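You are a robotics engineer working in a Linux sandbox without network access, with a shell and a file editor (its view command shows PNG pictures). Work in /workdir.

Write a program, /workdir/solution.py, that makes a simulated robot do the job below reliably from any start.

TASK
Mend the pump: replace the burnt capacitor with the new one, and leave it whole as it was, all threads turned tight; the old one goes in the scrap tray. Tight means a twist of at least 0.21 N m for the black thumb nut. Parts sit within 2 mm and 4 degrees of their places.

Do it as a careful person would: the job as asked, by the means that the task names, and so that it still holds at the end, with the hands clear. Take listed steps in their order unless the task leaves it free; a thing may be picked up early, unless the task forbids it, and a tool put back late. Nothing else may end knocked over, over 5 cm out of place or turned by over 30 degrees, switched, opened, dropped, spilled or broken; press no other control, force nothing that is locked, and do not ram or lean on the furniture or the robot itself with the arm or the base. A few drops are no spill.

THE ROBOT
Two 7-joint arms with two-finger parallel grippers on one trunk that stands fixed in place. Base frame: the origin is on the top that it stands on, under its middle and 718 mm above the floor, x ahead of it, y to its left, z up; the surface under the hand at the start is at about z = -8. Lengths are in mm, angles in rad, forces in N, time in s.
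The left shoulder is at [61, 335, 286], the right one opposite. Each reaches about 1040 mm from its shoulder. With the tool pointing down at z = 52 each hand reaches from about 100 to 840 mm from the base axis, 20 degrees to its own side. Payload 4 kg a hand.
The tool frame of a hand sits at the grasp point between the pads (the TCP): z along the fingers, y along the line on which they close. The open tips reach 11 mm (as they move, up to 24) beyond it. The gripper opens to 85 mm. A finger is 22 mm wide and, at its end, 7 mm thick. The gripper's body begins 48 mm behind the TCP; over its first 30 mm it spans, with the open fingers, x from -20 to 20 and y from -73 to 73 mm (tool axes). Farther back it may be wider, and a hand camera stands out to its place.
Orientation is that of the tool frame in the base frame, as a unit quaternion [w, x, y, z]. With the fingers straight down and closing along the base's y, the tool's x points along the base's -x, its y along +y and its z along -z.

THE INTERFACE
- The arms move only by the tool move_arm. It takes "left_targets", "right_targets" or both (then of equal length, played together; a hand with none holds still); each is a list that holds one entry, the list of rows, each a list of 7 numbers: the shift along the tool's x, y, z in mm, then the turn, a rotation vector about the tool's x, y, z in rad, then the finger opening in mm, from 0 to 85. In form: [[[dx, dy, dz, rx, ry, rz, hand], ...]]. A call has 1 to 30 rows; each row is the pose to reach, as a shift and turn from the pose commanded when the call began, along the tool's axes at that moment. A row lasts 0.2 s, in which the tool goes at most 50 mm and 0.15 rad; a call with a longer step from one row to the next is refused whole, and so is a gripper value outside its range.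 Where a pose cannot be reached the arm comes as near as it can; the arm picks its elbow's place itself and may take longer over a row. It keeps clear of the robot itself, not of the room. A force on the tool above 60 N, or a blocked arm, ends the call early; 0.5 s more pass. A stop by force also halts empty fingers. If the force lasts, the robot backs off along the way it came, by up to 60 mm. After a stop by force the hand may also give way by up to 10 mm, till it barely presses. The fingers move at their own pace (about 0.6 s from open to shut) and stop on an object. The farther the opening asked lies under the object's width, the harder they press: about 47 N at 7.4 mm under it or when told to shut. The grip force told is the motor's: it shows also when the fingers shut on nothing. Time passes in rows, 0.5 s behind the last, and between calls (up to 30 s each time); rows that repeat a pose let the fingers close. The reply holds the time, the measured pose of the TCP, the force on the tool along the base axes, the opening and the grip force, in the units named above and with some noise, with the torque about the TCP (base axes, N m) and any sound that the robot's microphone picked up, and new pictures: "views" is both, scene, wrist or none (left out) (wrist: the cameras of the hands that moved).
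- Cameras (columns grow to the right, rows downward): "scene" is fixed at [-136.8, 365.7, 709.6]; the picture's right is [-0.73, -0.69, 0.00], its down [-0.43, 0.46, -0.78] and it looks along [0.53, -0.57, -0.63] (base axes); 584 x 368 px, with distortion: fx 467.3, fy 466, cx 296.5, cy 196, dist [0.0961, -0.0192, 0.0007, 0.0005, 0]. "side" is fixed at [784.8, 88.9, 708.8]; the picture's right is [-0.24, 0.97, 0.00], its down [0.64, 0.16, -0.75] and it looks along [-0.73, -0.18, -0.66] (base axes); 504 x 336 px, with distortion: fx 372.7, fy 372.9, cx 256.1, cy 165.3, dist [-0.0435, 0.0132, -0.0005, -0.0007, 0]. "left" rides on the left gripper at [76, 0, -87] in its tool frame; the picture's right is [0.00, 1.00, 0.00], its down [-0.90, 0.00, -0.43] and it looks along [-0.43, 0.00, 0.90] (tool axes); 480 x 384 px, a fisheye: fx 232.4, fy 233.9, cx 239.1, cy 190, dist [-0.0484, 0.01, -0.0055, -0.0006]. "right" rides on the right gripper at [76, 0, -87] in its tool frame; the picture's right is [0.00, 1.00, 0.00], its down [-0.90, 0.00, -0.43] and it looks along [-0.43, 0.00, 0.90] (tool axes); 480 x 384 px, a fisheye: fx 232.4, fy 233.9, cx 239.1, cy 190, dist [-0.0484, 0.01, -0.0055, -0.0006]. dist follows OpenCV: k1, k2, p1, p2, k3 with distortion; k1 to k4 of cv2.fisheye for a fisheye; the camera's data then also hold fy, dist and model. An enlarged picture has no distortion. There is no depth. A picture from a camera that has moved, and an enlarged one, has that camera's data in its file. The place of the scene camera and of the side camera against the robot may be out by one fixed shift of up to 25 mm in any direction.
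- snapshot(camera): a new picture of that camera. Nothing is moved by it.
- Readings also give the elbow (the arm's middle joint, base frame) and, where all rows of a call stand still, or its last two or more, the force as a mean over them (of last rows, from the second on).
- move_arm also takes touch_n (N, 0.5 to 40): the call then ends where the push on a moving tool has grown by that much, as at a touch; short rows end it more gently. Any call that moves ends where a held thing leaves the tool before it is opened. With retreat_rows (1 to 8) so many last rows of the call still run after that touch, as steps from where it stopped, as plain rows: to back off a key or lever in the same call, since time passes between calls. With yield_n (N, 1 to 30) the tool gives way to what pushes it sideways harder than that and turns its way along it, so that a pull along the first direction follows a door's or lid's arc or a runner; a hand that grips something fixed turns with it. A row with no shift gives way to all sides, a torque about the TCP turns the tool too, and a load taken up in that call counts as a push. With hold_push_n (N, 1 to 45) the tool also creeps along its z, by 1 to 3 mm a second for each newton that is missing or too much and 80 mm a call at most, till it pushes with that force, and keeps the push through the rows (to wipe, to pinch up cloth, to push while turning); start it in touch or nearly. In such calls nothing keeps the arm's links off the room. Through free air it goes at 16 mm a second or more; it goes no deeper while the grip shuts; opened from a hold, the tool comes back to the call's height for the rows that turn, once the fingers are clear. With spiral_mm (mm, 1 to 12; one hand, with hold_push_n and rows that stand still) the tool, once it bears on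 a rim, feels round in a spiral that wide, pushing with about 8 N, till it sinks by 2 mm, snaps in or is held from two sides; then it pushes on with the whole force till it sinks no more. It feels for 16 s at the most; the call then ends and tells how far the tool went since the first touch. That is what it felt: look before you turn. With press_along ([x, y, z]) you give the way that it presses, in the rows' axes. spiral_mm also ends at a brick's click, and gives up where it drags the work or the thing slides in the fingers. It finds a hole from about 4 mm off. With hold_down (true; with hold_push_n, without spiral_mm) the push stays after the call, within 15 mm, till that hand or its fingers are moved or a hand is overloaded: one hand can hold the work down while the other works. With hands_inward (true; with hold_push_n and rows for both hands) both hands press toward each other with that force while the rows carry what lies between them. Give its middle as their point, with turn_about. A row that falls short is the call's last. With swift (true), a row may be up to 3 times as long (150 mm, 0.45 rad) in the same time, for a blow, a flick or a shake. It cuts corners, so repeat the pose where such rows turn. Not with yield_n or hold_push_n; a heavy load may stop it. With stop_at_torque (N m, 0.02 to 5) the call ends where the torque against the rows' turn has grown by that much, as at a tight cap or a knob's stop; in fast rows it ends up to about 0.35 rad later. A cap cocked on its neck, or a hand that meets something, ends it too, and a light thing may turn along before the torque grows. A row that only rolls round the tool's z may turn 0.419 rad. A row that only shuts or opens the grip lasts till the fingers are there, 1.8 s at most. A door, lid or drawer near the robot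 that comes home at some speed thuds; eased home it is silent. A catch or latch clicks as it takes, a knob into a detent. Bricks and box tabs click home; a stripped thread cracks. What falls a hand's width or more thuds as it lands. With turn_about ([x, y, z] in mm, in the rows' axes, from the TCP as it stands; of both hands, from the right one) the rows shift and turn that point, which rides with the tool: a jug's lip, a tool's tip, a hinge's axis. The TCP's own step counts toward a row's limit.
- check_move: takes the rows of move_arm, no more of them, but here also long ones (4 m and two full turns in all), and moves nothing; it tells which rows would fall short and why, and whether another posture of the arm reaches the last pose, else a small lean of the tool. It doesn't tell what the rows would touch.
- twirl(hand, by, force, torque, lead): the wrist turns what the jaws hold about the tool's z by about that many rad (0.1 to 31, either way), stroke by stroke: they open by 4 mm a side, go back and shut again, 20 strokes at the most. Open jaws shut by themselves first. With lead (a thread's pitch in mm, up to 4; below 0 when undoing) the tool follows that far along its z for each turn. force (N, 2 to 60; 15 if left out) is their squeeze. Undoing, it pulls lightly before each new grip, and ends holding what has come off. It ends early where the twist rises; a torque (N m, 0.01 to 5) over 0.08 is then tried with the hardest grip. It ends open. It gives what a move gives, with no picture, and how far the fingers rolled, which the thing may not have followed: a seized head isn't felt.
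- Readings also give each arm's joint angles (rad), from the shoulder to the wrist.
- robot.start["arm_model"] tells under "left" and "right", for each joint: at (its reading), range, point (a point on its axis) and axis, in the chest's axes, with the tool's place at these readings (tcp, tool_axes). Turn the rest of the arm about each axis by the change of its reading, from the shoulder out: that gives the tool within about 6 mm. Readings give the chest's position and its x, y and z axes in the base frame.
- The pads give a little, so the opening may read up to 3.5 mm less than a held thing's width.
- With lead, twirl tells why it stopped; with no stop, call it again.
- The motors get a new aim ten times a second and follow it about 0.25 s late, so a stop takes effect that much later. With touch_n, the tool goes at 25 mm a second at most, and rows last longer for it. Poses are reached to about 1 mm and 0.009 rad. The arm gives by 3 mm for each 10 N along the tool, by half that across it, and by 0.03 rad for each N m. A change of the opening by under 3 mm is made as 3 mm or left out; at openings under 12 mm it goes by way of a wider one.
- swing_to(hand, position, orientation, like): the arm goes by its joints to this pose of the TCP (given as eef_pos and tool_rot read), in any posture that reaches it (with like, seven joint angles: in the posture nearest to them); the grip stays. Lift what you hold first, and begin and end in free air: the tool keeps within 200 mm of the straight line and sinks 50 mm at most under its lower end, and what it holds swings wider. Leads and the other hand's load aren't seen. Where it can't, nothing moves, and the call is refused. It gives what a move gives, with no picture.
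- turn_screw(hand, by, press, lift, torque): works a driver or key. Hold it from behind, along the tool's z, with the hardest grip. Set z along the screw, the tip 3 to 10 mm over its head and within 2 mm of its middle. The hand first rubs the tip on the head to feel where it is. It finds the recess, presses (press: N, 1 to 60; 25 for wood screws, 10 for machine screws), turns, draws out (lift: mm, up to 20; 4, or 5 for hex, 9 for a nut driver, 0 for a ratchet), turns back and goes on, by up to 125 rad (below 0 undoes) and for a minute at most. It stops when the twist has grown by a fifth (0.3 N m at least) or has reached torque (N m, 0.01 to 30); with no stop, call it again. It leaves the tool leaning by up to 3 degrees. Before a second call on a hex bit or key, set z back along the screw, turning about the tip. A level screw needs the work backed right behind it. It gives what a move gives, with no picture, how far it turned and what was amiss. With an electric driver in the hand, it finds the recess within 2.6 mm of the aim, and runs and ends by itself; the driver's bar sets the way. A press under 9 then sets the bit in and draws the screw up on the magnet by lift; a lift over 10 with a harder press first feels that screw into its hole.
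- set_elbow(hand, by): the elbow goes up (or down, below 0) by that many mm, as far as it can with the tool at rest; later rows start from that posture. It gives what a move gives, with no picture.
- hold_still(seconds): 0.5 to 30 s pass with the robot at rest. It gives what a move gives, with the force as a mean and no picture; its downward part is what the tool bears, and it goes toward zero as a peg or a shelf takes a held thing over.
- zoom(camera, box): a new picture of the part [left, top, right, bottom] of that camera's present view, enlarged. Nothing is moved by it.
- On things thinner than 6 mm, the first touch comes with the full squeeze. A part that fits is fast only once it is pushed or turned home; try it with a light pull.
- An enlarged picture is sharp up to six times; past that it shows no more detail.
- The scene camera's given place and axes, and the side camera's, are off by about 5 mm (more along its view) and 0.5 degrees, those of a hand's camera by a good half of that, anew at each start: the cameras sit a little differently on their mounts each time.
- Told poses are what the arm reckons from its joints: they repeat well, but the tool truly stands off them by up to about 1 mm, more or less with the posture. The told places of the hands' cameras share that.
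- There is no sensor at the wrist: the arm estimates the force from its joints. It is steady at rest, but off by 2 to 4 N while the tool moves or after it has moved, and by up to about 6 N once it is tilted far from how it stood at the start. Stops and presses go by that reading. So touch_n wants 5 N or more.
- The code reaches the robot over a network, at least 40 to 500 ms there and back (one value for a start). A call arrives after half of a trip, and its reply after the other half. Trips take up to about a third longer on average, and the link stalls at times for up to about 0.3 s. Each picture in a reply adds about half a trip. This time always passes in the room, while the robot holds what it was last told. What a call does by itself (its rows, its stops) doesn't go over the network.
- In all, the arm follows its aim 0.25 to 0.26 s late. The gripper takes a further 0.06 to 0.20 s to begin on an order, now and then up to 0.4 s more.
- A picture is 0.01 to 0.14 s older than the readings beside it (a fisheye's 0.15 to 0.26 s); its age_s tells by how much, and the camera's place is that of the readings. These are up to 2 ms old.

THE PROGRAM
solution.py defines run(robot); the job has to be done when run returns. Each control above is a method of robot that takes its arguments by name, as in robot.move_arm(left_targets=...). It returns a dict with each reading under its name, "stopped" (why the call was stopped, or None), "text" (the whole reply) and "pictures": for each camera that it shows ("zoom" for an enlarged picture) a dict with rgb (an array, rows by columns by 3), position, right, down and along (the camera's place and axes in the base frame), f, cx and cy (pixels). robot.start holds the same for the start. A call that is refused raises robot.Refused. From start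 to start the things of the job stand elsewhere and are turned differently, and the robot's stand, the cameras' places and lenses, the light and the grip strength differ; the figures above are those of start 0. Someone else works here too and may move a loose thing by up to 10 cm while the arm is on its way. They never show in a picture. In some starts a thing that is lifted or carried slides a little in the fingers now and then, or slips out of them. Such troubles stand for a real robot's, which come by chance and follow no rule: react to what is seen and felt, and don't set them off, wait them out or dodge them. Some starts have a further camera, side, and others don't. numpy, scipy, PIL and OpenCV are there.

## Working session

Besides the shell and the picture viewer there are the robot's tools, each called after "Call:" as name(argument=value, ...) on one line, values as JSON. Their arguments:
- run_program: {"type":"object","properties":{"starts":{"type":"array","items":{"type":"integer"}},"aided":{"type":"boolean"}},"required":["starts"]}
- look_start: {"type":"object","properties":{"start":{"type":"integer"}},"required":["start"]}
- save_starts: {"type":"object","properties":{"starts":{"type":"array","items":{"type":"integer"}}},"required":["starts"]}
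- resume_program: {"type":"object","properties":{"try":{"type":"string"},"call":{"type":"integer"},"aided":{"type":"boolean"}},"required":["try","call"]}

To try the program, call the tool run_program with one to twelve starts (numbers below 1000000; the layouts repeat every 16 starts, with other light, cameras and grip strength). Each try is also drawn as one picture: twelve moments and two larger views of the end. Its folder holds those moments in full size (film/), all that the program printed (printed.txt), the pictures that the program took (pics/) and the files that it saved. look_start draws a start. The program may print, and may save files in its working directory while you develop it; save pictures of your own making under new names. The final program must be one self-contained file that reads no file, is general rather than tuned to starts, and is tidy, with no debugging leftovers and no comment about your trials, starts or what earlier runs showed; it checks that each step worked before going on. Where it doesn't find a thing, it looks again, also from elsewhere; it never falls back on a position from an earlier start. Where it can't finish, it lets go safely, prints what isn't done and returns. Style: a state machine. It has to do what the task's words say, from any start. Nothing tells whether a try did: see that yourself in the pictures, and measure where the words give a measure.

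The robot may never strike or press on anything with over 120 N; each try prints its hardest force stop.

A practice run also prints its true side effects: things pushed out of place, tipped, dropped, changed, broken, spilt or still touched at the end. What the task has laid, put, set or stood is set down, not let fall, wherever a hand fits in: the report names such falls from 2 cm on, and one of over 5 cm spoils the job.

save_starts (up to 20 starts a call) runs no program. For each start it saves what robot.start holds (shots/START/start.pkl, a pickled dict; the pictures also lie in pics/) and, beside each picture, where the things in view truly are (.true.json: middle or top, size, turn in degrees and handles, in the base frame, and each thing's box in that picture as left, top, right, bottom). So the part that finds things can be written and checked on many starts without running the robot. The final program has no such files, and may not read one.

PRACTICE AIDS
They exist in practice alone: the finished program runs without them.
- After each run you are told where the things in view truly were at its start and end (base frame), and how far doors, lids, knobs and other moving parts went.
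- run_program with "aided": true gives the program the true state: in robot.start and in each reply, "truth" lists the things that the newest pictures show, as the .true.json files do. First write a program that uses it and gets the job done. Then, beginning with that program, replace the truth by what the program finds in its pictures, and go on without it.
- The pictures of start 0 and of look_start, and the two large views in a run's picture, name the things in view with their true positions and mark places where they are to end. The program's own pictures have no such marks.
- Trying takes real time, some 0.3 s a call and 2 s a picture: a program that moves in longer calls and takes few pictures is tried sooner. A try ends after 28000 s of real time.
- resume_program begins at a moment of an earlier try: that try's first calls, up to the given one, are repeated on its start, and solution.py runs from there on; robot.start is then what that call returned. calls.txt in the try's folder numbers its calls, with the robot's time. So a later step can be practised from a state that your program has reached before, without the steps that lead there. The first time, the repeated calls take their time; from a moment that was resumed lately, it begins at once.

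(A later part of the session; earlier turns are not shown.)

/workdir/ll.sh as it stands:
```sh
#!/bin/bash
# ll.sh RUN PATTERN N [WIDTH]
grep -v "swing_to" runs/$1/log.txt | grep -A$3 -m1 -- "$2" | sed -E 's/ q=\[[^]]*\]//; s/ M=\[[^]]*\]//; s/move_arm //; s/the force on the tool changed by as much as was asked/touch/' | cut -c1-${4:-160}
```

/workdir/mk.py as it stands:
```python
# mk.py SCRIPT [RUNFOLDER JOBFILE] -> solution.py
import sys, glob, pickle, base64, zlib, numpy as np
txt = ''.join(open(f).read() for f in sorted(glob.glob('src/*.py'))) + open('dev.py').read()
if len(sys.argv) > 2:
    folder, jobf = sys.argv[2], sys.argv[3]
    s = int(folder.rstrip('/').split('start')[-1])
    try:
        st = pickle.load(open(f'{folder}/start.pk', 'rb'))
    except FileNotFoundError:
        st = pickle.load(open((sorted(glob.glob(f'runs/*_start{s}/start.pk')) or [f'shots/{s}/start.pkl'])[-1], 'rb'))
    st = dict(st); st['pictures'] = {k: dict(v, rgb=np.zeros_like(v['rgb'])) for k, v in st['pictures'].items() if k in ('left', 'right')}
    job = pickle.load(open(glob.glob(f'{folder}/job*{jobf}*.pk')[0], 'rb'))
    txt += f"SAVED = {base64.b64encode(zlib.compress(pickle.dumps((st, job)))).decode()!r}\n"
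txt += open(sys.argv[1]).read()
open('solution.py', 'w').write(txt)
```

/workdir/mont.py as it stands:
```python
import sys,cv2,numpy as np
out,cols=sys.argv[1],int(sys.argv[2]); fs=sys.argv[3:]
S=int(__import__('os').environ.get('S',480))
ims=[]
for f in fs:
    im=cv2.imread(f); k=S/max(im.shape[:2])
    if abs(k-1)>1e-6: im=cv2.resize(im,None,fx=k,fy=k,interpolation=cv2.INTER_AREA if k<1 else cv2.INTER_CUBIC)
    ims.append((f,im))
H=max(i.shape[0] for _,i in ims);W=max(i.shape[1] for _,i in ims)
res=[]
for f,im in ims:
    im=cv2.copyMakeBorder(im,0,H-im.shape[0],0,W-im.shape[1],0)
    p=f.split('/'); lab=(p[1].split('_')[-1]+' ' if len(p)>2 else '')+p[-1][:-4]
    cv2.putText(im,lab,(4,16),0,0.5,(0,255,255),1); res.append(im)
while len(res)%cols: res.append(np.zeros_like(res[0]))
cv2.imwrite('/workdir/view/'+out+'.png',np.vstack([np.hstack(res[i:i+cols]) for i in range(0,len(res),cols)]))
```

```bash
cd /workdir && ./ll.sh 036_start116 "== pick_new" 60 170; ls runs/036_start116/*.png | head -30; S=420 python3 mont.py m 3 $(ls runs/036_start116/v*.png | head -6)
```

```text
== pick_new #1 t=552.0 main=right size=1.094 table=-10.0 cpu=0
  #2 right n=8  t=554.7 p=[70.1, 47.9, 210.1] F=[-0.6, -0.1, 0.8] w=85.1/0.0 
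  #3 right n=8  t=556.9 p=[80.5, 50.7, 147.3] F=[-0.9, 0.9, 1.0] w=85.1/0.2 
  picture v004_pick_new_zr
    fit new 1 found 0.81 moved [ 0.94 -0.62  0.74] turned [ 0.07 -0.1  -0.  ]
    fit new 1 found 0.81 moved [-0.    0.    0.04] turned [ 0.   -0.02 -0.  ]
    blades 0.26 roll 74
    blades 0.33 roll 30
  #5 right n=11  t=563.4 p=[75.1, 79.9, 61.6] F=[-0.6, -0.3, 1.4] w=78.4/0.1 
  picture v006_pick_new_zr
    fit new 1 found 0.88 moved [3.33 0.26 0.52] turned [ 0.46 -0.4   0.  ]
    fit new 1 found 0.88 moved [0.04 0.06 0.07] turned [ 0.12 -0.14 -0.  ]
  #7 right n=1  t=565.9 p=[75.5, 80.9, 60.8] F=[-0.5, 0.1, 1.5] w=78.4/0.1 
  #8 right n=1  t=566.7 p=[75.5, 80.8, 60.6] F=[-0.5, 0.1, 1.5] w=78.4/0.0 
  #9 right n=10 {'touch_n': 10.0} t=569.5 p=[73.7, 65.8, 25.9] F=[-1.5, -1.0, 1.4] w=78.4/0.7 stopped in row 10 (right hand): touch; the commanded pose now lies on the ro
  #10 right n=2 {'touch_n': 10.0} t=570.7 p=[73.5, 65.7, 25.7] F=[-1.5, -0.8, 2.8] w=78.4/0.5 stopped in row 2 (right hand): touch; the commanded pose now lies on the row
!! TROUBLE pick_new the right hand met something on its way in ['pick_new', 'pick', 'reach']
   place pump [208.15 383.51 190.45] x [ 0.31  0.95 -0.  ] z [0. 0. 1.]
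   place stud [208.15 383.51 190.45] x [ 0.31  0.95 -0.  ] z [0. 0. 1.]
   place cover [174.55 113.76  58.74] x [ 1. -0. -0.] z [0. 0. 1.]
   place old [111.54 620.15   5.61] x [-0.34 -0.65  0.68] z [0.31 0.61 0.73]
   place nut [177.9   -7.12  -8.26] x [ 0.5  -0.87 -0.  ] z [-0. -0.  1.]
   place leaflet [-59.27 430.68  -5.  ] x [0.17 0.98 0.  ] z [-0.49  0.09  0.87]
   place tray [117.69 635.33  -5.  ] x [0.46 0.89 0.  ] z [0. 0. 1.]
   place block [ 29.67 199.21  -5.  ] x [ 0.93 -0.37  0.  ] z [0. 0. 1.]
   place new [91.91 53.47  7.8 ] x [-0.01  0.    1.  ] z [-0.98  0.2  -0.01]
pick_new: the right hand met something on its way in
== recover #10 t=570.7 main=right size=1.094 table=-10.0 cpu=6
  #11 right n=6  t=572.6 p=[75.5, 75.1, 48.7] F=[0.1, 0.5, -0.6] w=78.4/0.1 
  #12 right n=5  t=574.2 p=[76.4, 85.8, 72.1] F=[-1.3, -0.8, 0.8] w=78.4/0.1 
  #13 right n=5  t=575.9 p=[79.1, 95.7, 94.3] F=[-0.8, -1.7, -0.4] w=78.4/0.1 
== pick_new #13 t=575.9 main=right size=1.094 table=-10.0 cpu=6
  #14 right n=11  t=579.0 p=[80.3, 51.1, 147.0] F=[-2.0, -0.3, 1.1] w=85.1/0.1 
  picture v015_pick_new_zr
    fit new 1 found 0.84 moved [ 1.34 -1.25  0.57] turned [-0.49 -0.23 -0.  ]
    fit new 1 found 0.82 moved [ 0.02 -0.02 -0.05] turned [-0.06 -0.   -0.  ]
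    blades 0.28 roll 78
    blades 0.32 roll 31
  #16 right n=11  t=584.9 p=[75.6, 79.8, 60.2] F=[-0.4, 0.7, 1.5] w=78.4/0.1 
  picture v017_pick_new_zr
    fit new 1 found 0.89 moved [2.59 0.87 0.78] turned [ 0.33 -0.31  0.  ]
    fit new 1 found 0.89 moved [0.04 0.08 0.07] turned [ 0.13 -0.1   0.  ]
  #18 right n=1  t=587.2 p=[75.9, 81.2, 60.8] F=[-0.2, 0.0, 1.0] w=78.4/0.1 
  #19 right n=1  t=588.0 p=[75.9, 81.1, 60.7] F=[-0.2, 0.0, 1.0] w=78.4/0.0 
  #20 right n=2  t=589.1 p=[75.8, 82.3, 62.3] F=[-1.3, -0.4, -0.7] w=78.4/0.1 
  #21 right n=2  t=590.1 p=[75.4, 80.7, 60.5] F=[-1.6, 0.3, 1.2] w=78.4/0.0 
  #22 right n=10 {'touch_n': 10.0} t=592.9 p=[72.6, 65.5, 25.9] F=[0.4, -0.1, 2.9] w=78.4/0.2 stopped in row 10 (right hand): touch; the commanded pose now lies on the ro
  #23 right n=2 {'touch_n': 10.0} t=594.1 p=[72.9, 65.9, 25.9] F=[-0.9, -0.6, 2.7] w=78.4/0.7 stopped in row 2 (right hand): touch; the commanded pose now lies on the row
!! TROUBLE pick_new the right hand met something on its way in ['pick_new', 'pick', 'reach']
   place new [91.67 54.04  8.06] x [-0.01  0.    1.  ] z [-0.98  0.2  -0.01]
pick_new: the right hand met something on its way in
== recover #23 t=594.1 main=right size=1.094 table=-10.0 cpu=11
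  #24 right n=5  t=595.8 p=[74.9, 75.2, 48.6] F=[-1.2, -0.2, -0.4] w=78.4/0.0 
  #25 right n=5  t=597.4 p=[76.9, 85.8, 71.7] F=[0.7, -1.0, -1.4] w=78.4/0.1 
  #26 right n=6  t=599.3 p=[79.0, 95.4, 94.7] F=[-0.9, -0.4, 0.5] w=78.4/0.0 
== pick_new #26 t=599.3 main=right size=1.094 table=-10.0 cpu=11
  #27 right n=5  t=601.2 p=[59.6, 46.6, 98.4] F=[-0.4, 0.1, 1.0] w=85.1/0.1 
  picture v028_pick_new_zr
    fit new 1 found 0.88 moved [ 2.23 -1.42  0.87] turned [-0.46 -0.22 -0.  ]
    fit new 1 found 0.88 moved [0.04 0.04 0.12] turned [ 0.06 -0.12 -0.  ]
    blades 0.64 roll 29
runs/036_start116/film.png
runs/036_start116/v004_pick_new_zr.png
runs/036_start116/v006_pick_new_zr.png
runs/036_start116/v015_pick_new_zr.png
runs/036_start116/v017_pick_new_zr.png
runs/036_start116/v028_pick_new_zr.png
runs/036_start116/v030_pick_new_zr.png
runs/036_start116/v040_pick_new_zr.png
runs/036_start116/v042_pick_new_zr.png
runs/036_start116/v053_pick_new_zr.png
runs/036_start116/v055_pick_new_zr.png
runs/036_start116/v065_pick_new_zr.png
runs/036_start116/v067_pick_new_zr.png
```

View /workdir/view/m.png

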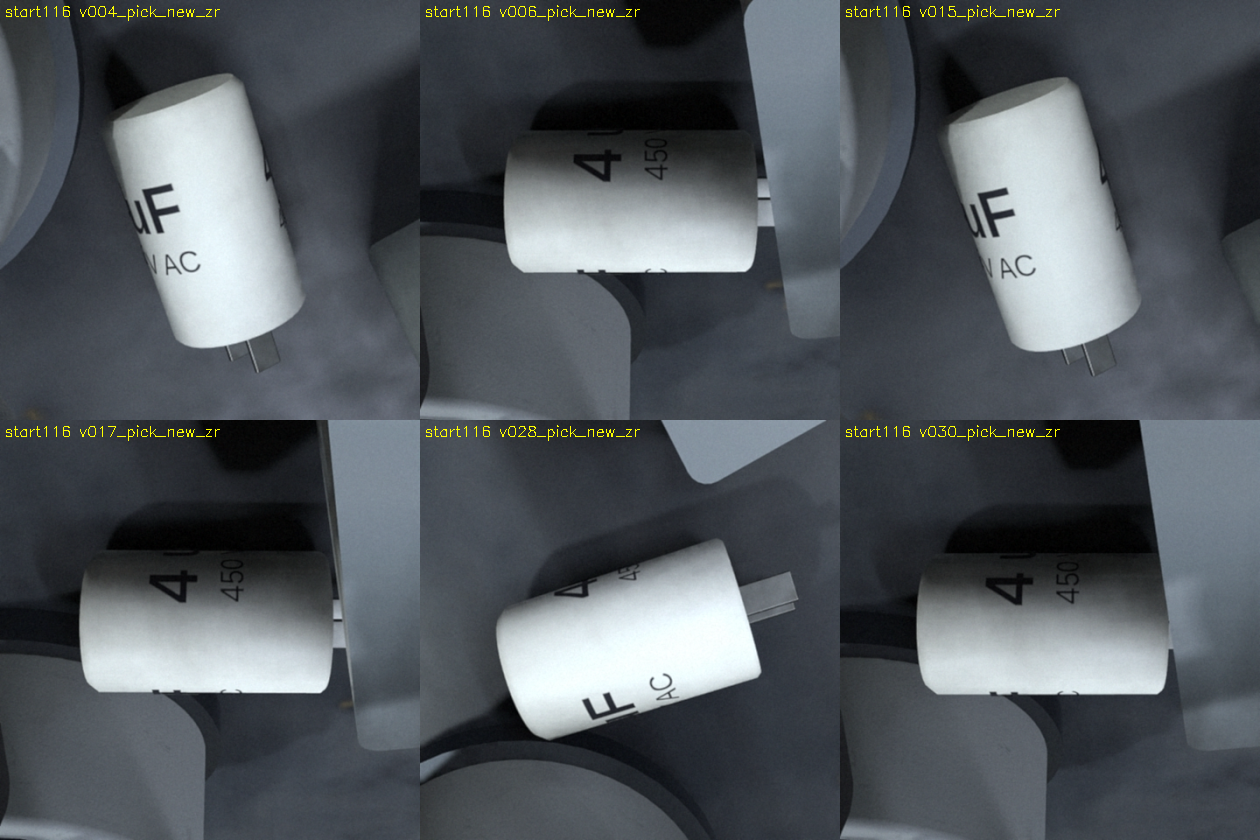

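View /workdir/runs/036_start116/film.png

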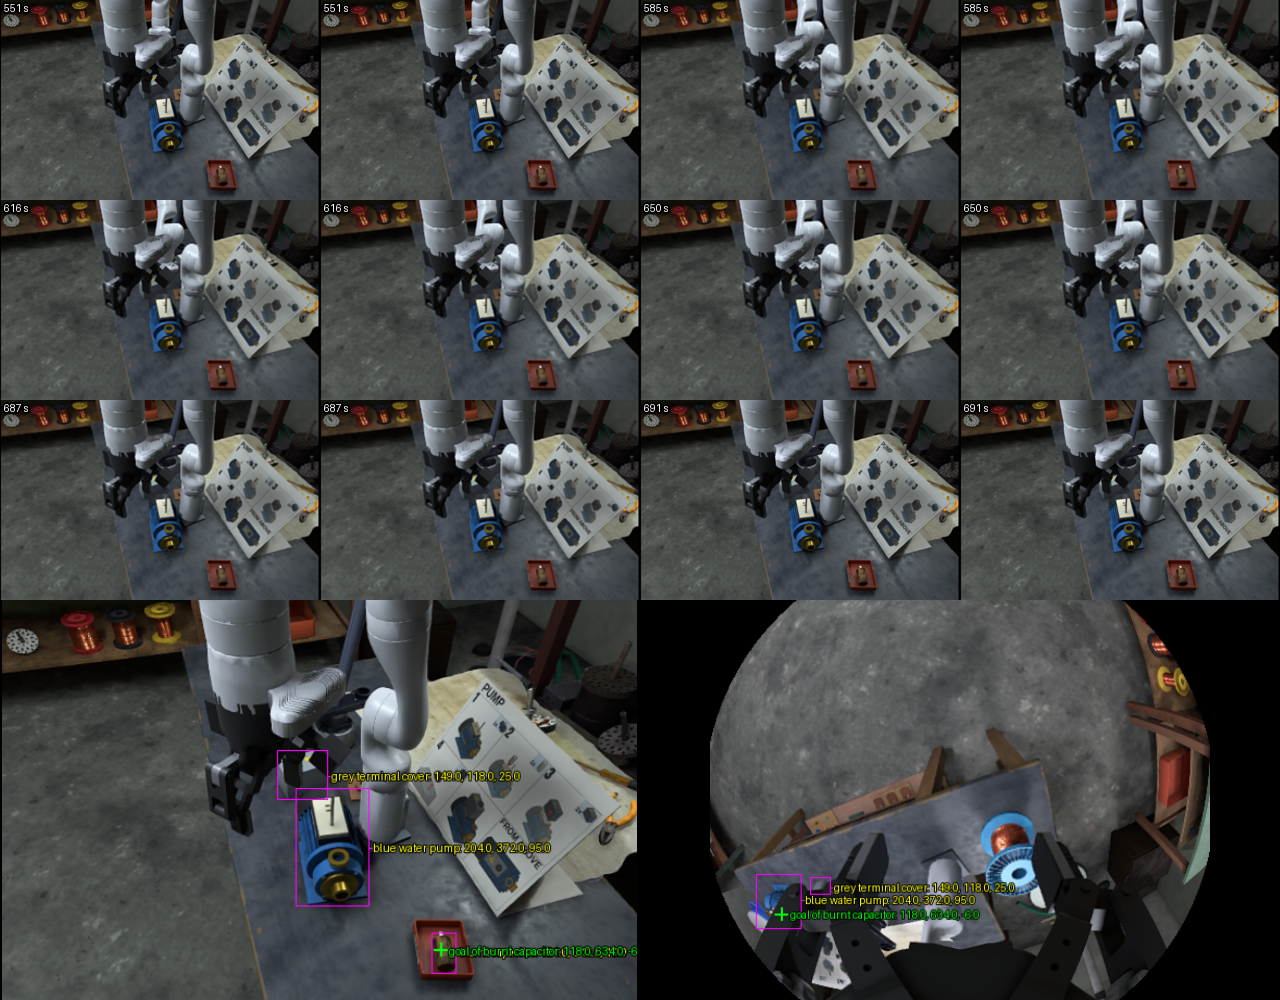

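```bash
cd /workdir && cp -r src src_036 && python3 mk.py go.py && wc -l solution.py
```

```text
2259 solution.py
```

Call:
run_program(starts=[92,93,94,95,97,98,99,101,102,103,116,136], aided=true)

```text
start 92: the program ran to its end; ended at 844 s after 316 calls; force stops 0; side effects: none; picture: runs/037_start92/film.png
truly, at the start (base frame, mm): blue water pump middle [205.0, -75.0, 94.0], turned -90.0 degrees; grey terminal cover middle [205.0, -63.0, 149.0], turned -90.0 degrees; new capacitor middle [155.0, 151.0, 17.0], turned 155.0 degrees; black thumb nut middle [205.0, -86.0, 190.0], turned 106.0 degrees; scrap tray top [298.0, -288.0, 3.0], turned -52.0 degrees; scrap tray middle [298.0, -288.0, 12.0], turned -52.0 degrees; water pump leaflet middle [469.0, -48.0, 131.0], turned -77.0 degrees
truly, at the end (base frame, mm): blue water pump middle [205.0, -76.0, 94.0], turned -90.0 degrees; grey terminal cover middle [205.0, -63.0, 149.0], turned -90.0 degrees; new capacitor middle [205.0, -46.0, 142.0], turned 89.0 degrees; black thumb nut middle [205.0, -86.0, 188.0], turned 86.0 degrees; burnt capacitor middle [300.0, -288.0, 18.0], turned 66.0 degrees; scrap tray top [298.0, -288.0, 3.0], turned -52.0 degrees
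truly, parts that move: red side cutters handle turns from 0 (shut) to 38 (open) degrees: -0 at the start, -0 to -0 on the way, -0 at the end; orange side cutters handle turns from 0 (shut) to 38 (open) degrees: -0 at the start, -0 to -0 on the way, -0 at the end
END finish 844.2 left

start 93: the program ran to its end; ended at 996 s after 341 calls; force stops 0; side effects: none; picture: runs/037_start93/film.png
truly, at the start (base frame, mm): blue water pump middle [234.0, 30.0, 95.0], turned -110.0 degrees; grey terminal cover middle [239.0, 42.0, 150.0], turned -110.0 degrees; new capacitor middle [207.0, 297.0, 13.0], turned 86.0 degrees; black thumb nut middle [231.0, 20.0, 190.0], turned -110.0 degrees; scrap tray top [288.0, -216.0, 3.0], turned -97.0 degrees; water pump leaflet middle [476.0, 34.0, 125.0], turned -84.0 degrees; spares block middle [202.0, 224.0, 9.0], turned -97.0 degrees; scrap tray middle [288.0, -216.0, 12.0], turned -97.0 degrees
truly, at the end (base frame, mm): blue water pump middle [234.0, 29.0, 95.0], turned -110.0 degrees; grey terminal cover middle [239.0, 41.0, 150.0], turned -110.0 degrees; new capacitor middle [245.0, 58.0, 144.0], turned 70.0 degrees; black thumb nut middle [231.0, 19.0, 190.0], turned -105.0 degrees; burnt capacitor middle [308.0, -221.0, 18.0], turned 160.0 degrees; scrap tray top [289.0, -215.0, 3.0], turned -97.0 degrees
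truly, parts that move: red side cutters handle turns from 0 (shut) to 38 (open) degrees: -0 at the start, -0 to -0 on the way, -0 at the end
END finish 996.5 left

start 94: the program ran to its end; ended at 1055 s after 360 calls; force stops 0; side effects: none; picture: runs/037_start94/film.png
truly, at the start (base frame, mm): blue water pump middle [225.0, -174.0, 94.0], turned -74.0 degrees; grey terminal cover middle [221.0, -161.0, 150.0], turned -74.0 degrees; new capacitor middle [340.0, 173.0, 12.0], turned 49.0 degrees; black thumb nut middle [228.0, -184.0, 190.0], turned -74.0 degrees; scrap tray top [226.0, -419.0, 1.0], turned -73.0 degrees; water pump leaflet middle [456.0, -208.0, 130.0], turned -95.0 degrees; work cloth middle [628.0, -4.0, -3.0], its own corners [[382.0, 416.0, -1.0], [362.0, -399.0, -3.0], [843.0, -378.0, -3.0], [897.0, 356.0, -2.0]], 100% lying open; scrap tray middle [226.0, -419.0, 11.0], turned -73.0 degrees; spares block middle [235.0, 27.0, 7.0], turned -92.0 degrees; red side cutters middle [665.0, -193.0, 6.0], turned 40.0 degrees
truly, at the end (base frame, mm): blue water pump middle [225.0, -174.0, 94.0], turned -74.0 degrees; grey terminal cover middle [221.0, -161.0, 150.0], turned -73.0 degrees; new capacitor middle [217.0, -144.0, 143.0], turned -74.0 degrees; black thumb nut middle [228.0, -184.0, 190.0], turned 73.0 degrees; burnt capacitor middle [224.0, -420.0, 16.0], turned 137.0 degrees; scrap tray top [226.0, -419.0, 1.0], turned -73.0 degrees
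truly, parts that move: red side cutters handle turns from 0 (shut) to 38 (open) degrees: -0 at the start, -0 to -0 on the way, -0 at the end
END finish 1054.7 left

start 95: the program ran to its end; ended at 403 s after 123 calls; force stops 0; side effects: none; picture: runs/037_start95/film.png
truly, at the start (base frame, mm): blue water pump middle [264.0, -66.0, 90.0], turned -79.0 degrees; grey terminal cover middle [261.0, -54.0, 143.0], turned -79.0 degrees; new capacitor middle [244.0, 141.0, 13.0], turned -99.0 degrees; black thumb nut middle [266.0, -76.0, 182.0], turned 168.0 degrees; scrap tray top [282.0, -257.0, 3.0], turned -73.0 degrees; water pump leaflet middle [462.0, -7.0, 123.0], turned -78.0 degrees; scrap tray middle [282.0, -257.0, 12.0], turned -73.0 degrees
truly, at the end (base frame, mm): blue water pump middle [264.0, -66.0, 90.0], turned -79.0 degrees; grey terminal cover middle [262.0, -54.0, 143.0], turned -79.0 degrees; new capacitor middle [244.0, 141.0, 13.0], turned -99.0 degrees; black thumb nut middle [26.0, 134.0, 7.0], turned -150.0 degrees; scrap tray top [282.0, -257.0, 3.0], turned -73.0 degrees
truly, parts that move: red side cutters handle turns from 0 (shut) to 38 (open) degrees: -0 at the start, -0 to -0 on the way, -0 at the end
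take_cover#116: the cover slipped out of the right hand
pull_old#120: the right hand finds no room there
pull_old#123: the left hand finds no room there
pull_old#123: the right hand finds no room there
pull_old#123: the left hand finds no room there
pull_old#123: the right hand finds no room there
pull_old#123: the left hand finds no room there
pull_old#123: the right hand finds no room there
pull_old#123: the left hand finds no room there
END give_up 402.3 left

start 97: the program ran to its end; ended at 1030 s after 334 calls; force stops 0; side effects: none; picture: runs/037_start97/film.png
truly, at the start (base frame, mm): blue water pump middle [223.0, 41.0, 86.0], turned -84.0 degrees; grey terminal cover middle [222.0, 53.0, 138.0], turned -84.0 degrees; new capacitor middle [220.0, 168.0, 9.0], turned -69.0 degrees; black thumb nut middle [224.0, 31.0, 177.0], turned -61.0 degrees; scrap tray top [247.0, -156.0, -1.0], turned -52.0 degrees; water pump leaflet middle [461.0, 74.0, 121.0], turned -81.0 degrees; scrap tray middle [247.0, -156.0, 7.0], turned -52.0 degrees; spares block middle [206.0, 248.0, 5.0], turned -54.0 degrees; work cloth middle [578.0, 315.0, -4.0], its own corners [[237.0, 662.0, -3.0], [416.0, -134.0, -5.0], [878.0, 4.0, -5.0], [751.0, 729.0, -4.0]], 100% lying open
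truly, at the end (base frame, mm): blue water pump middle [224.0, 40.0, 86.0], turned -84.0 degrees; grey terminal cover middle [223.0, 52.0, 138.0], turned -84.0 degrees; new capacitor middle [221.0, 69.0, 132.0], turned 96.0 degrees; black thumb nut middle [225.0, 30.0, 176.0], turned 39.0 degrees; burnt capacitor middle [245.0, -155.0, 13.0], turned 38.0 degrees; scrap tray top [247.0, -156.0, -1.0], turned -52.0 degrees
truly, parts that move: red side cutters handle turns from 0 (shut) to 38 (open) degrees: -0 at the start, -0 to -0 on the way, -0 at the end; orange side cutters handle turns from 0 (shut) to 38 (open) degrees: 0 at the start, 0 to 0 on the way, 0 at the end
END finish 1030.3 right

start 98: the program ran to its end; ended at 901 s after 328 calls; force stops 0; side effects: none; picture: runs/037_start98/film.png
truly, at the start (base frame, mm): blue water pump middle [292.0, -14.0, 90.0], turned -86.0 degrees; grey terminal cover middle [291.0, -2.0, 144.0], turned -86.0 degrees; new capacitor middle [265.0, 233.0, 11.0], turned 117.0 degrees; black thumb nut middle [292.0, -24.0, 183.0], turned 109.0 degrees; scrap tray top [191.0, -277.0, 1.0], turned -100.0 degrees; water pump leaflet middle [467.0, -90.0, 125.0], turned -103.0 degrees; scrap tray middle [191.0, -277.0, 11.0], turned -100.0 degrees
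truly, at the end (base frame, mm): blue water pump middle [292.0, -15.0, 90.0], turned -86.0 degrees; grey terminal cover middle [292.0, -2.0, 144.0], turned -86.0 degrees; new capacitor middle [291.0, 15.0, 138.0], turned 94.0 degrees; black thumb nut middle [293.0, -25.0, 183.0], turned -65.0 degrees; burnt capacitor middle [191.0, -276.0, 16.0], turned -40.0 degrees; scrap tray top [191.0, -277.0, 1.0], turned -100.0 degrees
truly, parts that move: red side cutters handle turns from 0 (shut) to 38 (open) degrees: -0 at the start, -0 to -0 on the way, -0 at the end; orange side cutters handle turns from 0 (shut) to 38 (open) degrees: 0 at the start, 0 to 0 on the way, 0 at the end
park_nut#106: the nut slipped out of the left hand
park_cover#124: something is in the way of the cover
END finish 900.5 left

start 99: the program ran to its end; ended at 882 s after 321 calls; force stops 0; side effects: none; picture: runs/037_start99/film.png
truly, at the start (base frame, mm): blue water pump middle [125.0, -3.0, 89.0], turned -104.0 degrees; grey terminal cover middle [128.0, 10.0, 145.0], turned -104.0 degrees; new capacitor middle [282.0, 221.0, 11.0], turned 134.0 degrees; black thumb nut middle [123.0, -13.0, 185.0], turned 63.0 degrees; scrap tray top [183.0, -240.0, -2.0], turned -73.0 degrees; water pump leaflet middle [468.0, -89.0, 117.0], turned -102.0 degrees; spares block middle [263.0, 165.0, 4.0], turned -92.0 degrees; red side cutters middle [678.0, -102.0, 3.0], turned 33.0 degrees; red side cutters handle middle [680.0, -128.0, 3.0], turned to -0.0 degrees (shut 0.0, open 38.0)
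truly, at the end (base frame, mm): blue water pump middle [125.0, -3.0, 89.0], turned -104.0 degrees; grey terminal cover middle [129.0, 10.0, 145.0], turned -104.0 degrees; new capacitor middle [133.0, 27.0, 139.0], turned -103.0 degrees; black thumb nut middle [123.0, -13.0, 185.0], turned 81.0 degrees; burnt capacitor middle [184.0, -239.0, 12.0], turned -13.0 degrees; scrap tray top [183.0, -240.0, -2.0], turned -73.0 degrees
truly, parts that move: red side cutters handle turns from 0 (shut) to 38 (open) degrees: -0 at the start, -0 to -0 on the way, -0 at the end; orange side cutters handle turns from 0 (shut) to 38 (open) degrees: 0 at the start, 0 to 0 on the way, 0 at the end
END finish 881.7 left

start 101: the program ran to its end; ended at 1011 s after 328 calls; force stops 0; side effects: none; picture: runs/037_start101/film.png
truly, at the start (base frame, mm): blue water pump middle [153.0, -109.0, 86.0], turned -68.0 degrees; grey terminal cover middle [148.0, -98.0, 141.0], turned -68.0 degrees; new capacitor middle [307.0, 75.0, 6.0], turned -143.0 degrees; black thumb nut middle [157.0, -119.0, 183.0], turned -100.0 degrees; scrap tray top [303.0, -297.0, -5.0], turned -81.0 degrees; water pump leaflet middle [474.0, -90.0, 115.0], turned -85.0 degrees; scrap tray middle [303.0, -297.0, 4.0], turned -81.0 degrees
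truly, at the end (base frame, mm): blue water pump middle [154.0, -111.0, 86.0], turned -68.0 degrees; grey terminal cover middle [149.0, -100.0, 141.0], turned -68.0 degrees; new capacitor middle [142.0, -83.0, 135.0], turned -69.0 degrees; black thumb nut middle [158.0, -121.0, 181.0], turned 82.0 degrees; burnt capacitor middle [304.0, -291.0, 10.0], turned 9.0 degrees; scrap tray top [303.0, -297.0, -5.0], turned -81.0 degrees
truly, parts that move: red side cutters handle turns from 0 (shut) to 38 (open) degrees: -0 at the start, -0 to -0 on the way, -0 at the end; orange side cutters handle turns from 0 (shut) to 38 (open) degrees: 0 at the start, 0 to 0 on the way, 0 at the end
END finish 1010.9 right

start 102: the program ran to its end; ended at 1135 s after 375 calls; force stops 0; side effects: none; picture: runs/037_start102/film.png
truly, at the start (base frame, mm): blue water pump middle [149.0, 31.0, 91.0], turned -105.0 degrees; grey terminal cover middle [152.0, 43.0, 149.0], turned -105.0 degrees; new capacitor middle [373.0, 149.0, 8.0], turned 145.0 degrees; black thumb nut middle [146.0, 20.0, 190.0], turned -10.0 degrees; scrap tray top [243.0, -222.0, -4.0], turned -73.0 degrees; water pump leaflet middle [453.0, -42.0, 122.0], turned -100.0 degrees; scrap tray middle [243.0, -222.0, 5.0], turned -73.0 degrees; spares block middle [277.0, 188.0, 3.0], turned -112.0 degrees
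truly, at the end (base frame, mm): blue water pump middle [148.0, 30.0, 91.0], turned -105.0 degrees; grey terminal cover middle [152.0, 43.0, 148.0], turned -105.0 degrees; new capacitor middle [156.0, 61.0, 141.0], turned -105.0 degrees; black thumb nut middle [146.0, 20.0, 189.0], turned -173.0 degrees; burnt capacitor middle [244.0, -226.0, 12.0], turned -133.0 degrees; scrap tray top [243.0, -222.0, -4.0], turned -73.0 degrees
truly, parts that move: red side cutters handle turns from 0 (shut) to 38 (open) degrees: -0 at the start, -0 to -0 on the way, -0 at the end; orange side cutters handle turns from 0 (shut) to 38 (open) degrees: 0 at the start, 0 to 0 on the way, 0 at the end
start_nut#280: the nut slipped out of the right hand
park_nut#302: the nut slipped out of the right hand
END finish 1135.4 right

start 103: the program ran to its end; ended at 1089 s after 351 calls; force stops 0; side effects: none; picture: runs/037_start103/film.png
truly, at the start (base frame, mm): blue water pump middle [267.0, -32.0, 90.0], turned -98.0 degrees; grey terminal cover middle [269.0, -19.0, 145.0], turned -98.0 degrees; new capacitor middle [245.0, 219.0, 11.0], turned 132.0 degrees; black thumb nut middle [266.0, -42.0, 185.0], turned -98.0 degrees; scrap tray top [286.0, -289.0, -2.0], turned -58.0 degrees; water pump leaflet middle [477.0, -10.0, 118.0], turned -80.0 degrees; scrap tray middle [286.0, -289.0, 7.0], turned -58.0 degrees
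truly, at the end (base frame, mm): blue water pump middle [267.0, -32.0, 90.0], turned -98.0 degrees; grey terminal cover middle [269.0, -19.0, 145.0], turned -98.0 degrees; new capacitor middle [272.0, -2.0, 139.0], turned 82.0 degrees; black thumb nut middle [266.0, -43.0, 185.0], turned 57.0 degrees; burnt capacitor middle [289.0, -291.0, 13.0], turned 61.0 degrees; scrap tray top [286.0, -289.0, -2.0], turned -58.0 degrees
truly, parts that move: red side cutters handle turns from 0 (shut) to 38 (open) degrees: 0 at the start, 0 to 0 on the way, 0 at the end; orange side cutters handle turns from 0 (shut) to 38 (open) degrees: 0 at the start, 0 to 0 on the way, 0 at the end
END finish 1088.7 left

start 116: the program ran to its end; ended at 995 s after 350 calls; force stops 0; side effects: none; picture: runs/037_start116/film.png
truly, at the start (base frame, mm): blue water pump middle [204.0, 372.0, 95.0], turned 72.0 degrees; grey terminal cover middle [199.0, 359.0, 156.0], turned 72.0 degrees; new capacitor middle [16.0, 66.0, 6.0], turned 69.0 degrees; black thumb nut middle [207.0, 384.0, 200.0], turned 72.0 degrees; scrap tray top [118.0, 634.0, -6.0], turned 63.0 degrees
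truly, at the end (base frame, mm): blue water pump middle [204.0, 373.0, 95.0], turned 72.0 degrees; grey terminal cover middle [200.0, 359.0, 156.0], turned 72.0 degrees; new capacitor middle [194.0, 341.0, 149.0], turned 71.0 degrees; black thumb nut middle [207.0, 384.0, 200.0], turned -25.0 degrees; burnt capacitor middle [118.0, 638.0, 10.0], turned 153.0 degrees; scrap tray top [118.0, 634.0, -6.0], turned 63.0 degrees
truly, parts that move: red side cutters handle turns from 0 (shut) to 38 (open) degrees: -0 at the start, -0 to -0 on the way, -0 at the end
END finish 995.0 left

start 136: the program ran to its end; ended at 1023 s after 309 calls; force stops 0; side effects: none; picture: runs/037_start136/film.png
truly, at the start (base frame, mm): blue water pump middle [131.0, 16.0, 97.0], turned 87.0 degrees; grey terminal cover middle [130.0, 3.0, 155.0], turned 87.0 degrees; new capacitor middle [-9.0, -88.0, 14.0], turned -93.0 degrees; black thumb nut middle [132.0, 28.0, 196.0], turned -95.0 degrees; scrap tray top [15.0, 203.0, 2.0], turned 90.0 degrees
truly, at the end (base frame, mm): blue water pump middle [131.0, 17.0, 97.0], turned 87.0 degrees; grey terminal cover middle [130.0, 4.0, 154.0], turned 86.0 degrees; new capacitor middle [129.0, -14.0, 147.0], turned -93.0 degrees; black thumb nut middle [132.0, 28.0, 195.0], turned 144.0 degrees; burnt capacitor middle [16.0, 194.0, 18.0], turned -122.0 degrees; scrap tray top [16.0, 203.0, 2.0], turned 90.0 degrees
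END finish 1022.8 right
```

```bash
cd /workdir && ./ll.sh 037_start95 "== take_cover" 50 170; ./ll.sh 037_start98 "== park_cover" 40 170
```

```text
== take_cover #107 t=371.6 main=right size=0.953 table=-0.6 cpu=15
  #108 right n=10  t=374.5 p=[260.5, -53.5, 248.3] F=[-0.9, -0.8, 0.2] w=38.6/0.0 
  picture v109_take_cover_zr
  #110 right n=1  t=376.8 p=[262.8, -53.5, 216.5] F=[-1.0, -1.4, 0.9] w=66.7/0.0 
  #111 right n=1  t=377.8 p=[262.8, -53.4, 216.6] F=[-1.0, -1.4, 0.9] w=66.7/0.1 
  #112 right n=2  t=379.1 p=[260.9, -53.8, 217.3] F=[-1.1, -1.2, 0.4] w=66.7/0.0 
  #113 right n=10 {'touch_n': 10.0} t=382.1 p=[260.8, -55.2, 167.7] F=[-0.5, -1.1, -0.1] w=66.7/0.0 
  #114 right n=1  t=383.6 p=[261.3, -54.8, 167.9] F=[0.0, -1.1, 0.3] w=53.4/25.2 
  #115 right n=4  t=385.2 p=[260.9, -55.2, 179.8] F=[-0.6, -0.9, -1.2] w=53.4/26.0 
  #116 right n=7  t=387.7 p=[261.9, -54.8, 252.2] F=[-0.2, -1.4, -1.6] w=48.4/0.0 stopped in row 7 (right hand): the held thing left the tool; the commanded pose is now t
!! TROUBLE take_cover the cover slipped out of the right hand ['take_cover', 'rise', 'go', 'play']
   place pump [265.23 -76.43 174.53] x [ 0.19 -0.98 -0.  ] z [-0. -0.  1.]
   place stud [265.23 -76.43 174.53] x [ 0.19 -0.98 -0.  ] z [-0. -0.  1.]
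   place old [257.79 -36.98 119.47] x [ 0.19 -0.98 -0.  ] z [-0. -0.  1.]
   place cover [265.23 -76.43 174.53] x [ 0.19 -0.98 -0.  ] z [-0. -0.  1.]
take_cover: the cover slipped out of the right hand
== recover #116 t=387.7 main=right size=0.953 table=-0.6 cpu=16
  #117 right n=2  t=389.3 p=[254.4, -76.6, 299.2] F=[0.2, -1.0, 0.2] w=85.0/0.0 
  picture v118_recover_zr
  #119 right n=2  t=391.7 p=[255.8, -50.4, 249.2] F=[-0.6, -1.7, -0.1] w=85.0/0.0 
  picture v120_recover_zr
   place cover [266.07 -75.76 175.96] x [ 0.18 -0.98  0.  ] z [-0.  0.  1.]
== pull_old #120 t=391.7 main=right size=0.953 table=-0.6 cpu=16
!! TROUBLE pull_old the right hand finds no room there ['pull_old', 'ranked']
pull_old: the right hand finds no room there
== recover #120 t=391.7 main=right size=0.953 table=-0.6 cpu=18
== pull_old #120 t=391.7 main=left size=0.953 table=-0.6 cpu=18
  #121 right n=8  t=396.5 p=[436.3, -274.1, 334.6] F=[-1.2, -2.1, 0.6] w=85.0/0.0 
  #122 right n=8  t=399.1 p=[379.1, -560.0, 420.0] F=[0.2, -1.0, -0.4] w=85.0/0.0 
!! TROUBLE pull_old the left hand finds no room there ['pull_old', 'ranked']
pull_old: the left hand finds no room there
== recover #123 t=402.3 main=left size=0.953 table=-0.6 cpu=19
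== pull_old #123 t=402.3 main=right size=0.953 table=-0.6 cpu=19
!! TROUBLE pull_old the right hand finds no room there ['pull_old', 'ranked']
pull_old: the right hand finds no room there
== recover #123 t=402.3 main=right size=0.953 table=-0.6 cpu=21
== pull_old #123 t=402.3 main=left size=0.953 table=-0.6 cpu=21
!! TROUBLE pull_old the left hand finds no room there ['pull_old', 'ranked']
pull_old: the left hand finds no room there
== recover #123 t=402.3 main=left size=0.953 table=-0.6 cpu=22
== pull_old #123 t=402.3 main=right size=0.953 table=-0.6 cpu=22
!! TROUBLE pull_old the right hand finds no room there ['pull_old', 'ranked']
pull_old: the right hand finds no room there
== recover #123 t=402.3 main=right size=0.953 table=-0.6 cpu=24
== pull_old #123 t=402.3 main=left size=0.953 table=-0.6 cpu=24
!! TROUBLE pull_old the left hand finds no room there ['pull_old', 'ranked']
pull_old: the left hand finds no room there
== recover #123 t=402.3 main=left size=0.953 table=-0.6 cpu=25
== pull_old #123 t=402.3 main=right size=0.953 table=-0.6 cpu=25
!! TROUBLE pull_old the right hand finds no room there ['pull_old', 'ranked']
pull_old: the right hand finds no room there
== park_cover #120 t=357.3 main=left size=0.967 table=-2.5 cpu=32
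  #121 left n=13  t=361.9 p=[145.3, -141.3, 197.7] F=[0.9, -0.7, -2.1] w=54.2/24.8 
  #122 left n=12  t=365.0 p=[51.7, -174.8, 95.4] F=[2.4, -0.1, -2.1] w=54.2/25.4 
  #123 left n=8 {'touch_n': 10.0} t=367.3 p=[52.4, -175.0, 69.5] F=[-0.4, -0.6, 1.9] w=54.2/25.7 stopped in row 8 (left hand): touch; the commanded pose now lies on the r
  #124 left n=3 {'touch_n': 10.0} t=368.6 p=[52.2, -175.5, 69.5] F=[0.8, -2.0, 0.6] w=54.2/25.2 stopped in row 3 (left hand): touch; the commanded pose now lies on the ro
!! TROUBLE park_cover something is in the way of the cover ['park_cover', 'park', 'lower']
park_cover: something is in the way of the cover
== recover #124 t=368.6 main=left size=0.967 table=-2.5 cpu=33
  picture v125_recover_zl
    fit cover 1 found 0.39 moved [ 3.63  0.54 14.63] turned [ 0.05  1.34 -0.41]
    fit cover 1 found 0.33 moved [-6.62  0.61  6.38] turned [-0.05  7.64 -0.15]
    fit cover 1 found 0.37 moved [ 2.54  0.97 16.31] turned [ 0.07 12.09 -0.18]
    fit cover 1 found 0.36 moved [7.7  0.96 8.74] turned [ 0.15 -7.37 -0.17]
    fit cover 1 found 0.37 moved [-6.14 -1.56 -2.32] turned [0.19 6.53 0.63]
    fit cover 1 found 0.36 moved [ 0.17 -1.46 -0.61] turned [0.35 1.01 0.58]
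  #126 left n=2  t=373.7 p=[52.2, -172.7, 95.8] F=[0.9, 0.1, -0.6] w=54.2/25.7 
  #127 left n=7 {'touch_n': 10.0} t=375.8 p=[51.7, -175.9, 69.4] F=[0.0, 1.4, 7.9] w=54.2/25.3 
  #128 left n=30 {'touch_n': 7.0} t=377.0 p=[51.6, -175.8, 69.4] F=[2.1, 0.3, 1.1] w=54.2/24.4 stopped in row 3 (left hand): touch; the commanded pose now lies on the row
  #129 left n=1  t=378.2 p=[51.6, -175.0, 69.5] F=[0.3, 0.0, 0.3] w=66.7/0.1 
  #130 left n=2  t=379.3 p=[50.5, -176.0, 120.5] F=[0.6, -0.7, -0.4] w=66.7/0.1 
   place cover [  31.97 -187.19   77.03] x [-0.86 -0.5   0.  ] z [0. 0. 1.]
== pull_old #130 t=379.3 main=left size=0.967 table=-2.5 cpu=37
  #131 left n=9  t=382.5 p=[288.6, 15.7, 228.5] F=[0.0, -0.4, -0.5] w=85.0/0.1 
  picture v132_pull_old_zl
    fit board 1 found 0.82 moved [-0.44 -0.07  0.08] turned [-0.   -0.   -0.05]
  #133 left n=1  t=384.4 p=[288.9, 15.9, 223.1] F=[1.1, -0.1, -0.2] w=44.5/0.0 
  #134 left n=1  t=385.3 p=[289.0, 15.9, 223.3] F=[1.0, 0.0, -0.2] w=44.5/0.0 
  #135 left n=2  t=386.3 p=[288.5, 15.8, 220.9] F=[0.0, -0.5, -0.7] w=44.5/0.0 
  #136 left n=2  t=387.4 p=[289.1, 15.4, 222.1] F=[1.1, 0.0, -0.4] w=44.5/0.1 
  #137 left n=11 {'touch_n': 10.0} t=390.2 p=[289.1, 17.0, 170.2] F=[2.6, -1.9, 2.5] w=44.5/0.0 
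  #138 left n=1  t=391.2 p=[289.9, 16.9, 171.3] F=[0.2, -0.8, 0.9] w=28.5/40.6 
  #139 right n=1  t=393.6 p=[379.3, -560.6, 419.6] F=[1.2, 0.3, 2.3] w=0.0/29.9 
  #140 right n=12  t=398.1 p=[335.2, -407.6, 420.9] F=[0.4, -0.5, 1.9] w=0.0/30.1 
  #141 right n=12  t=401.2 p=[333.0, -63.3, 177.9] F=[-2.2, 2.0, 3.3] w=0.0/30.4 
  #142 right n=1  t=402.1 p=[333.3, -63.9, 178.0] F=[-2.3, 2.1, 3.7] w=0.0/30.0 
  #143 right n=2  t=403.8 p=[330.4, -64.3, 176.1] F=[-1.1, 2.1, 4.1] w=0.0/30.6 
  #144 right n=9 {'touch_n': 12} t=406.2 p=[313.6, -30.0, 152.4] F=[-1.6, 1.6, 4.0] w=0.0/30.7 
  #145 right n=14 {'touch_n': 9} t=409.1 p=[314.1, -31.0, 141.7] F=[-1.3, 2.1, 5.3] w=0.0/30.9 stopped in row 11 (right hand): touch; the commanded pose now lies on the r
  #146 right n=8 {'hold_push_n': 35.0, 'hold_down': True, 'press_along': [0.8448151980514086, 0.0015250889134842405, 0.5350560300054239]} t=411.3 p=[314.2, -31.1, 141.5] 
  #147 left n=13  t=414.5 p=[289.7, 16.6, 197.6] F=[0.3, 0.3, -2.4] w=28.5/40.8 heard: pop
  #148 right n=3  t=415.8 p=[314.1, -30.2, 142.2] F=[-3.1, -0.6, 10.3] w=0.0/30.4 
```

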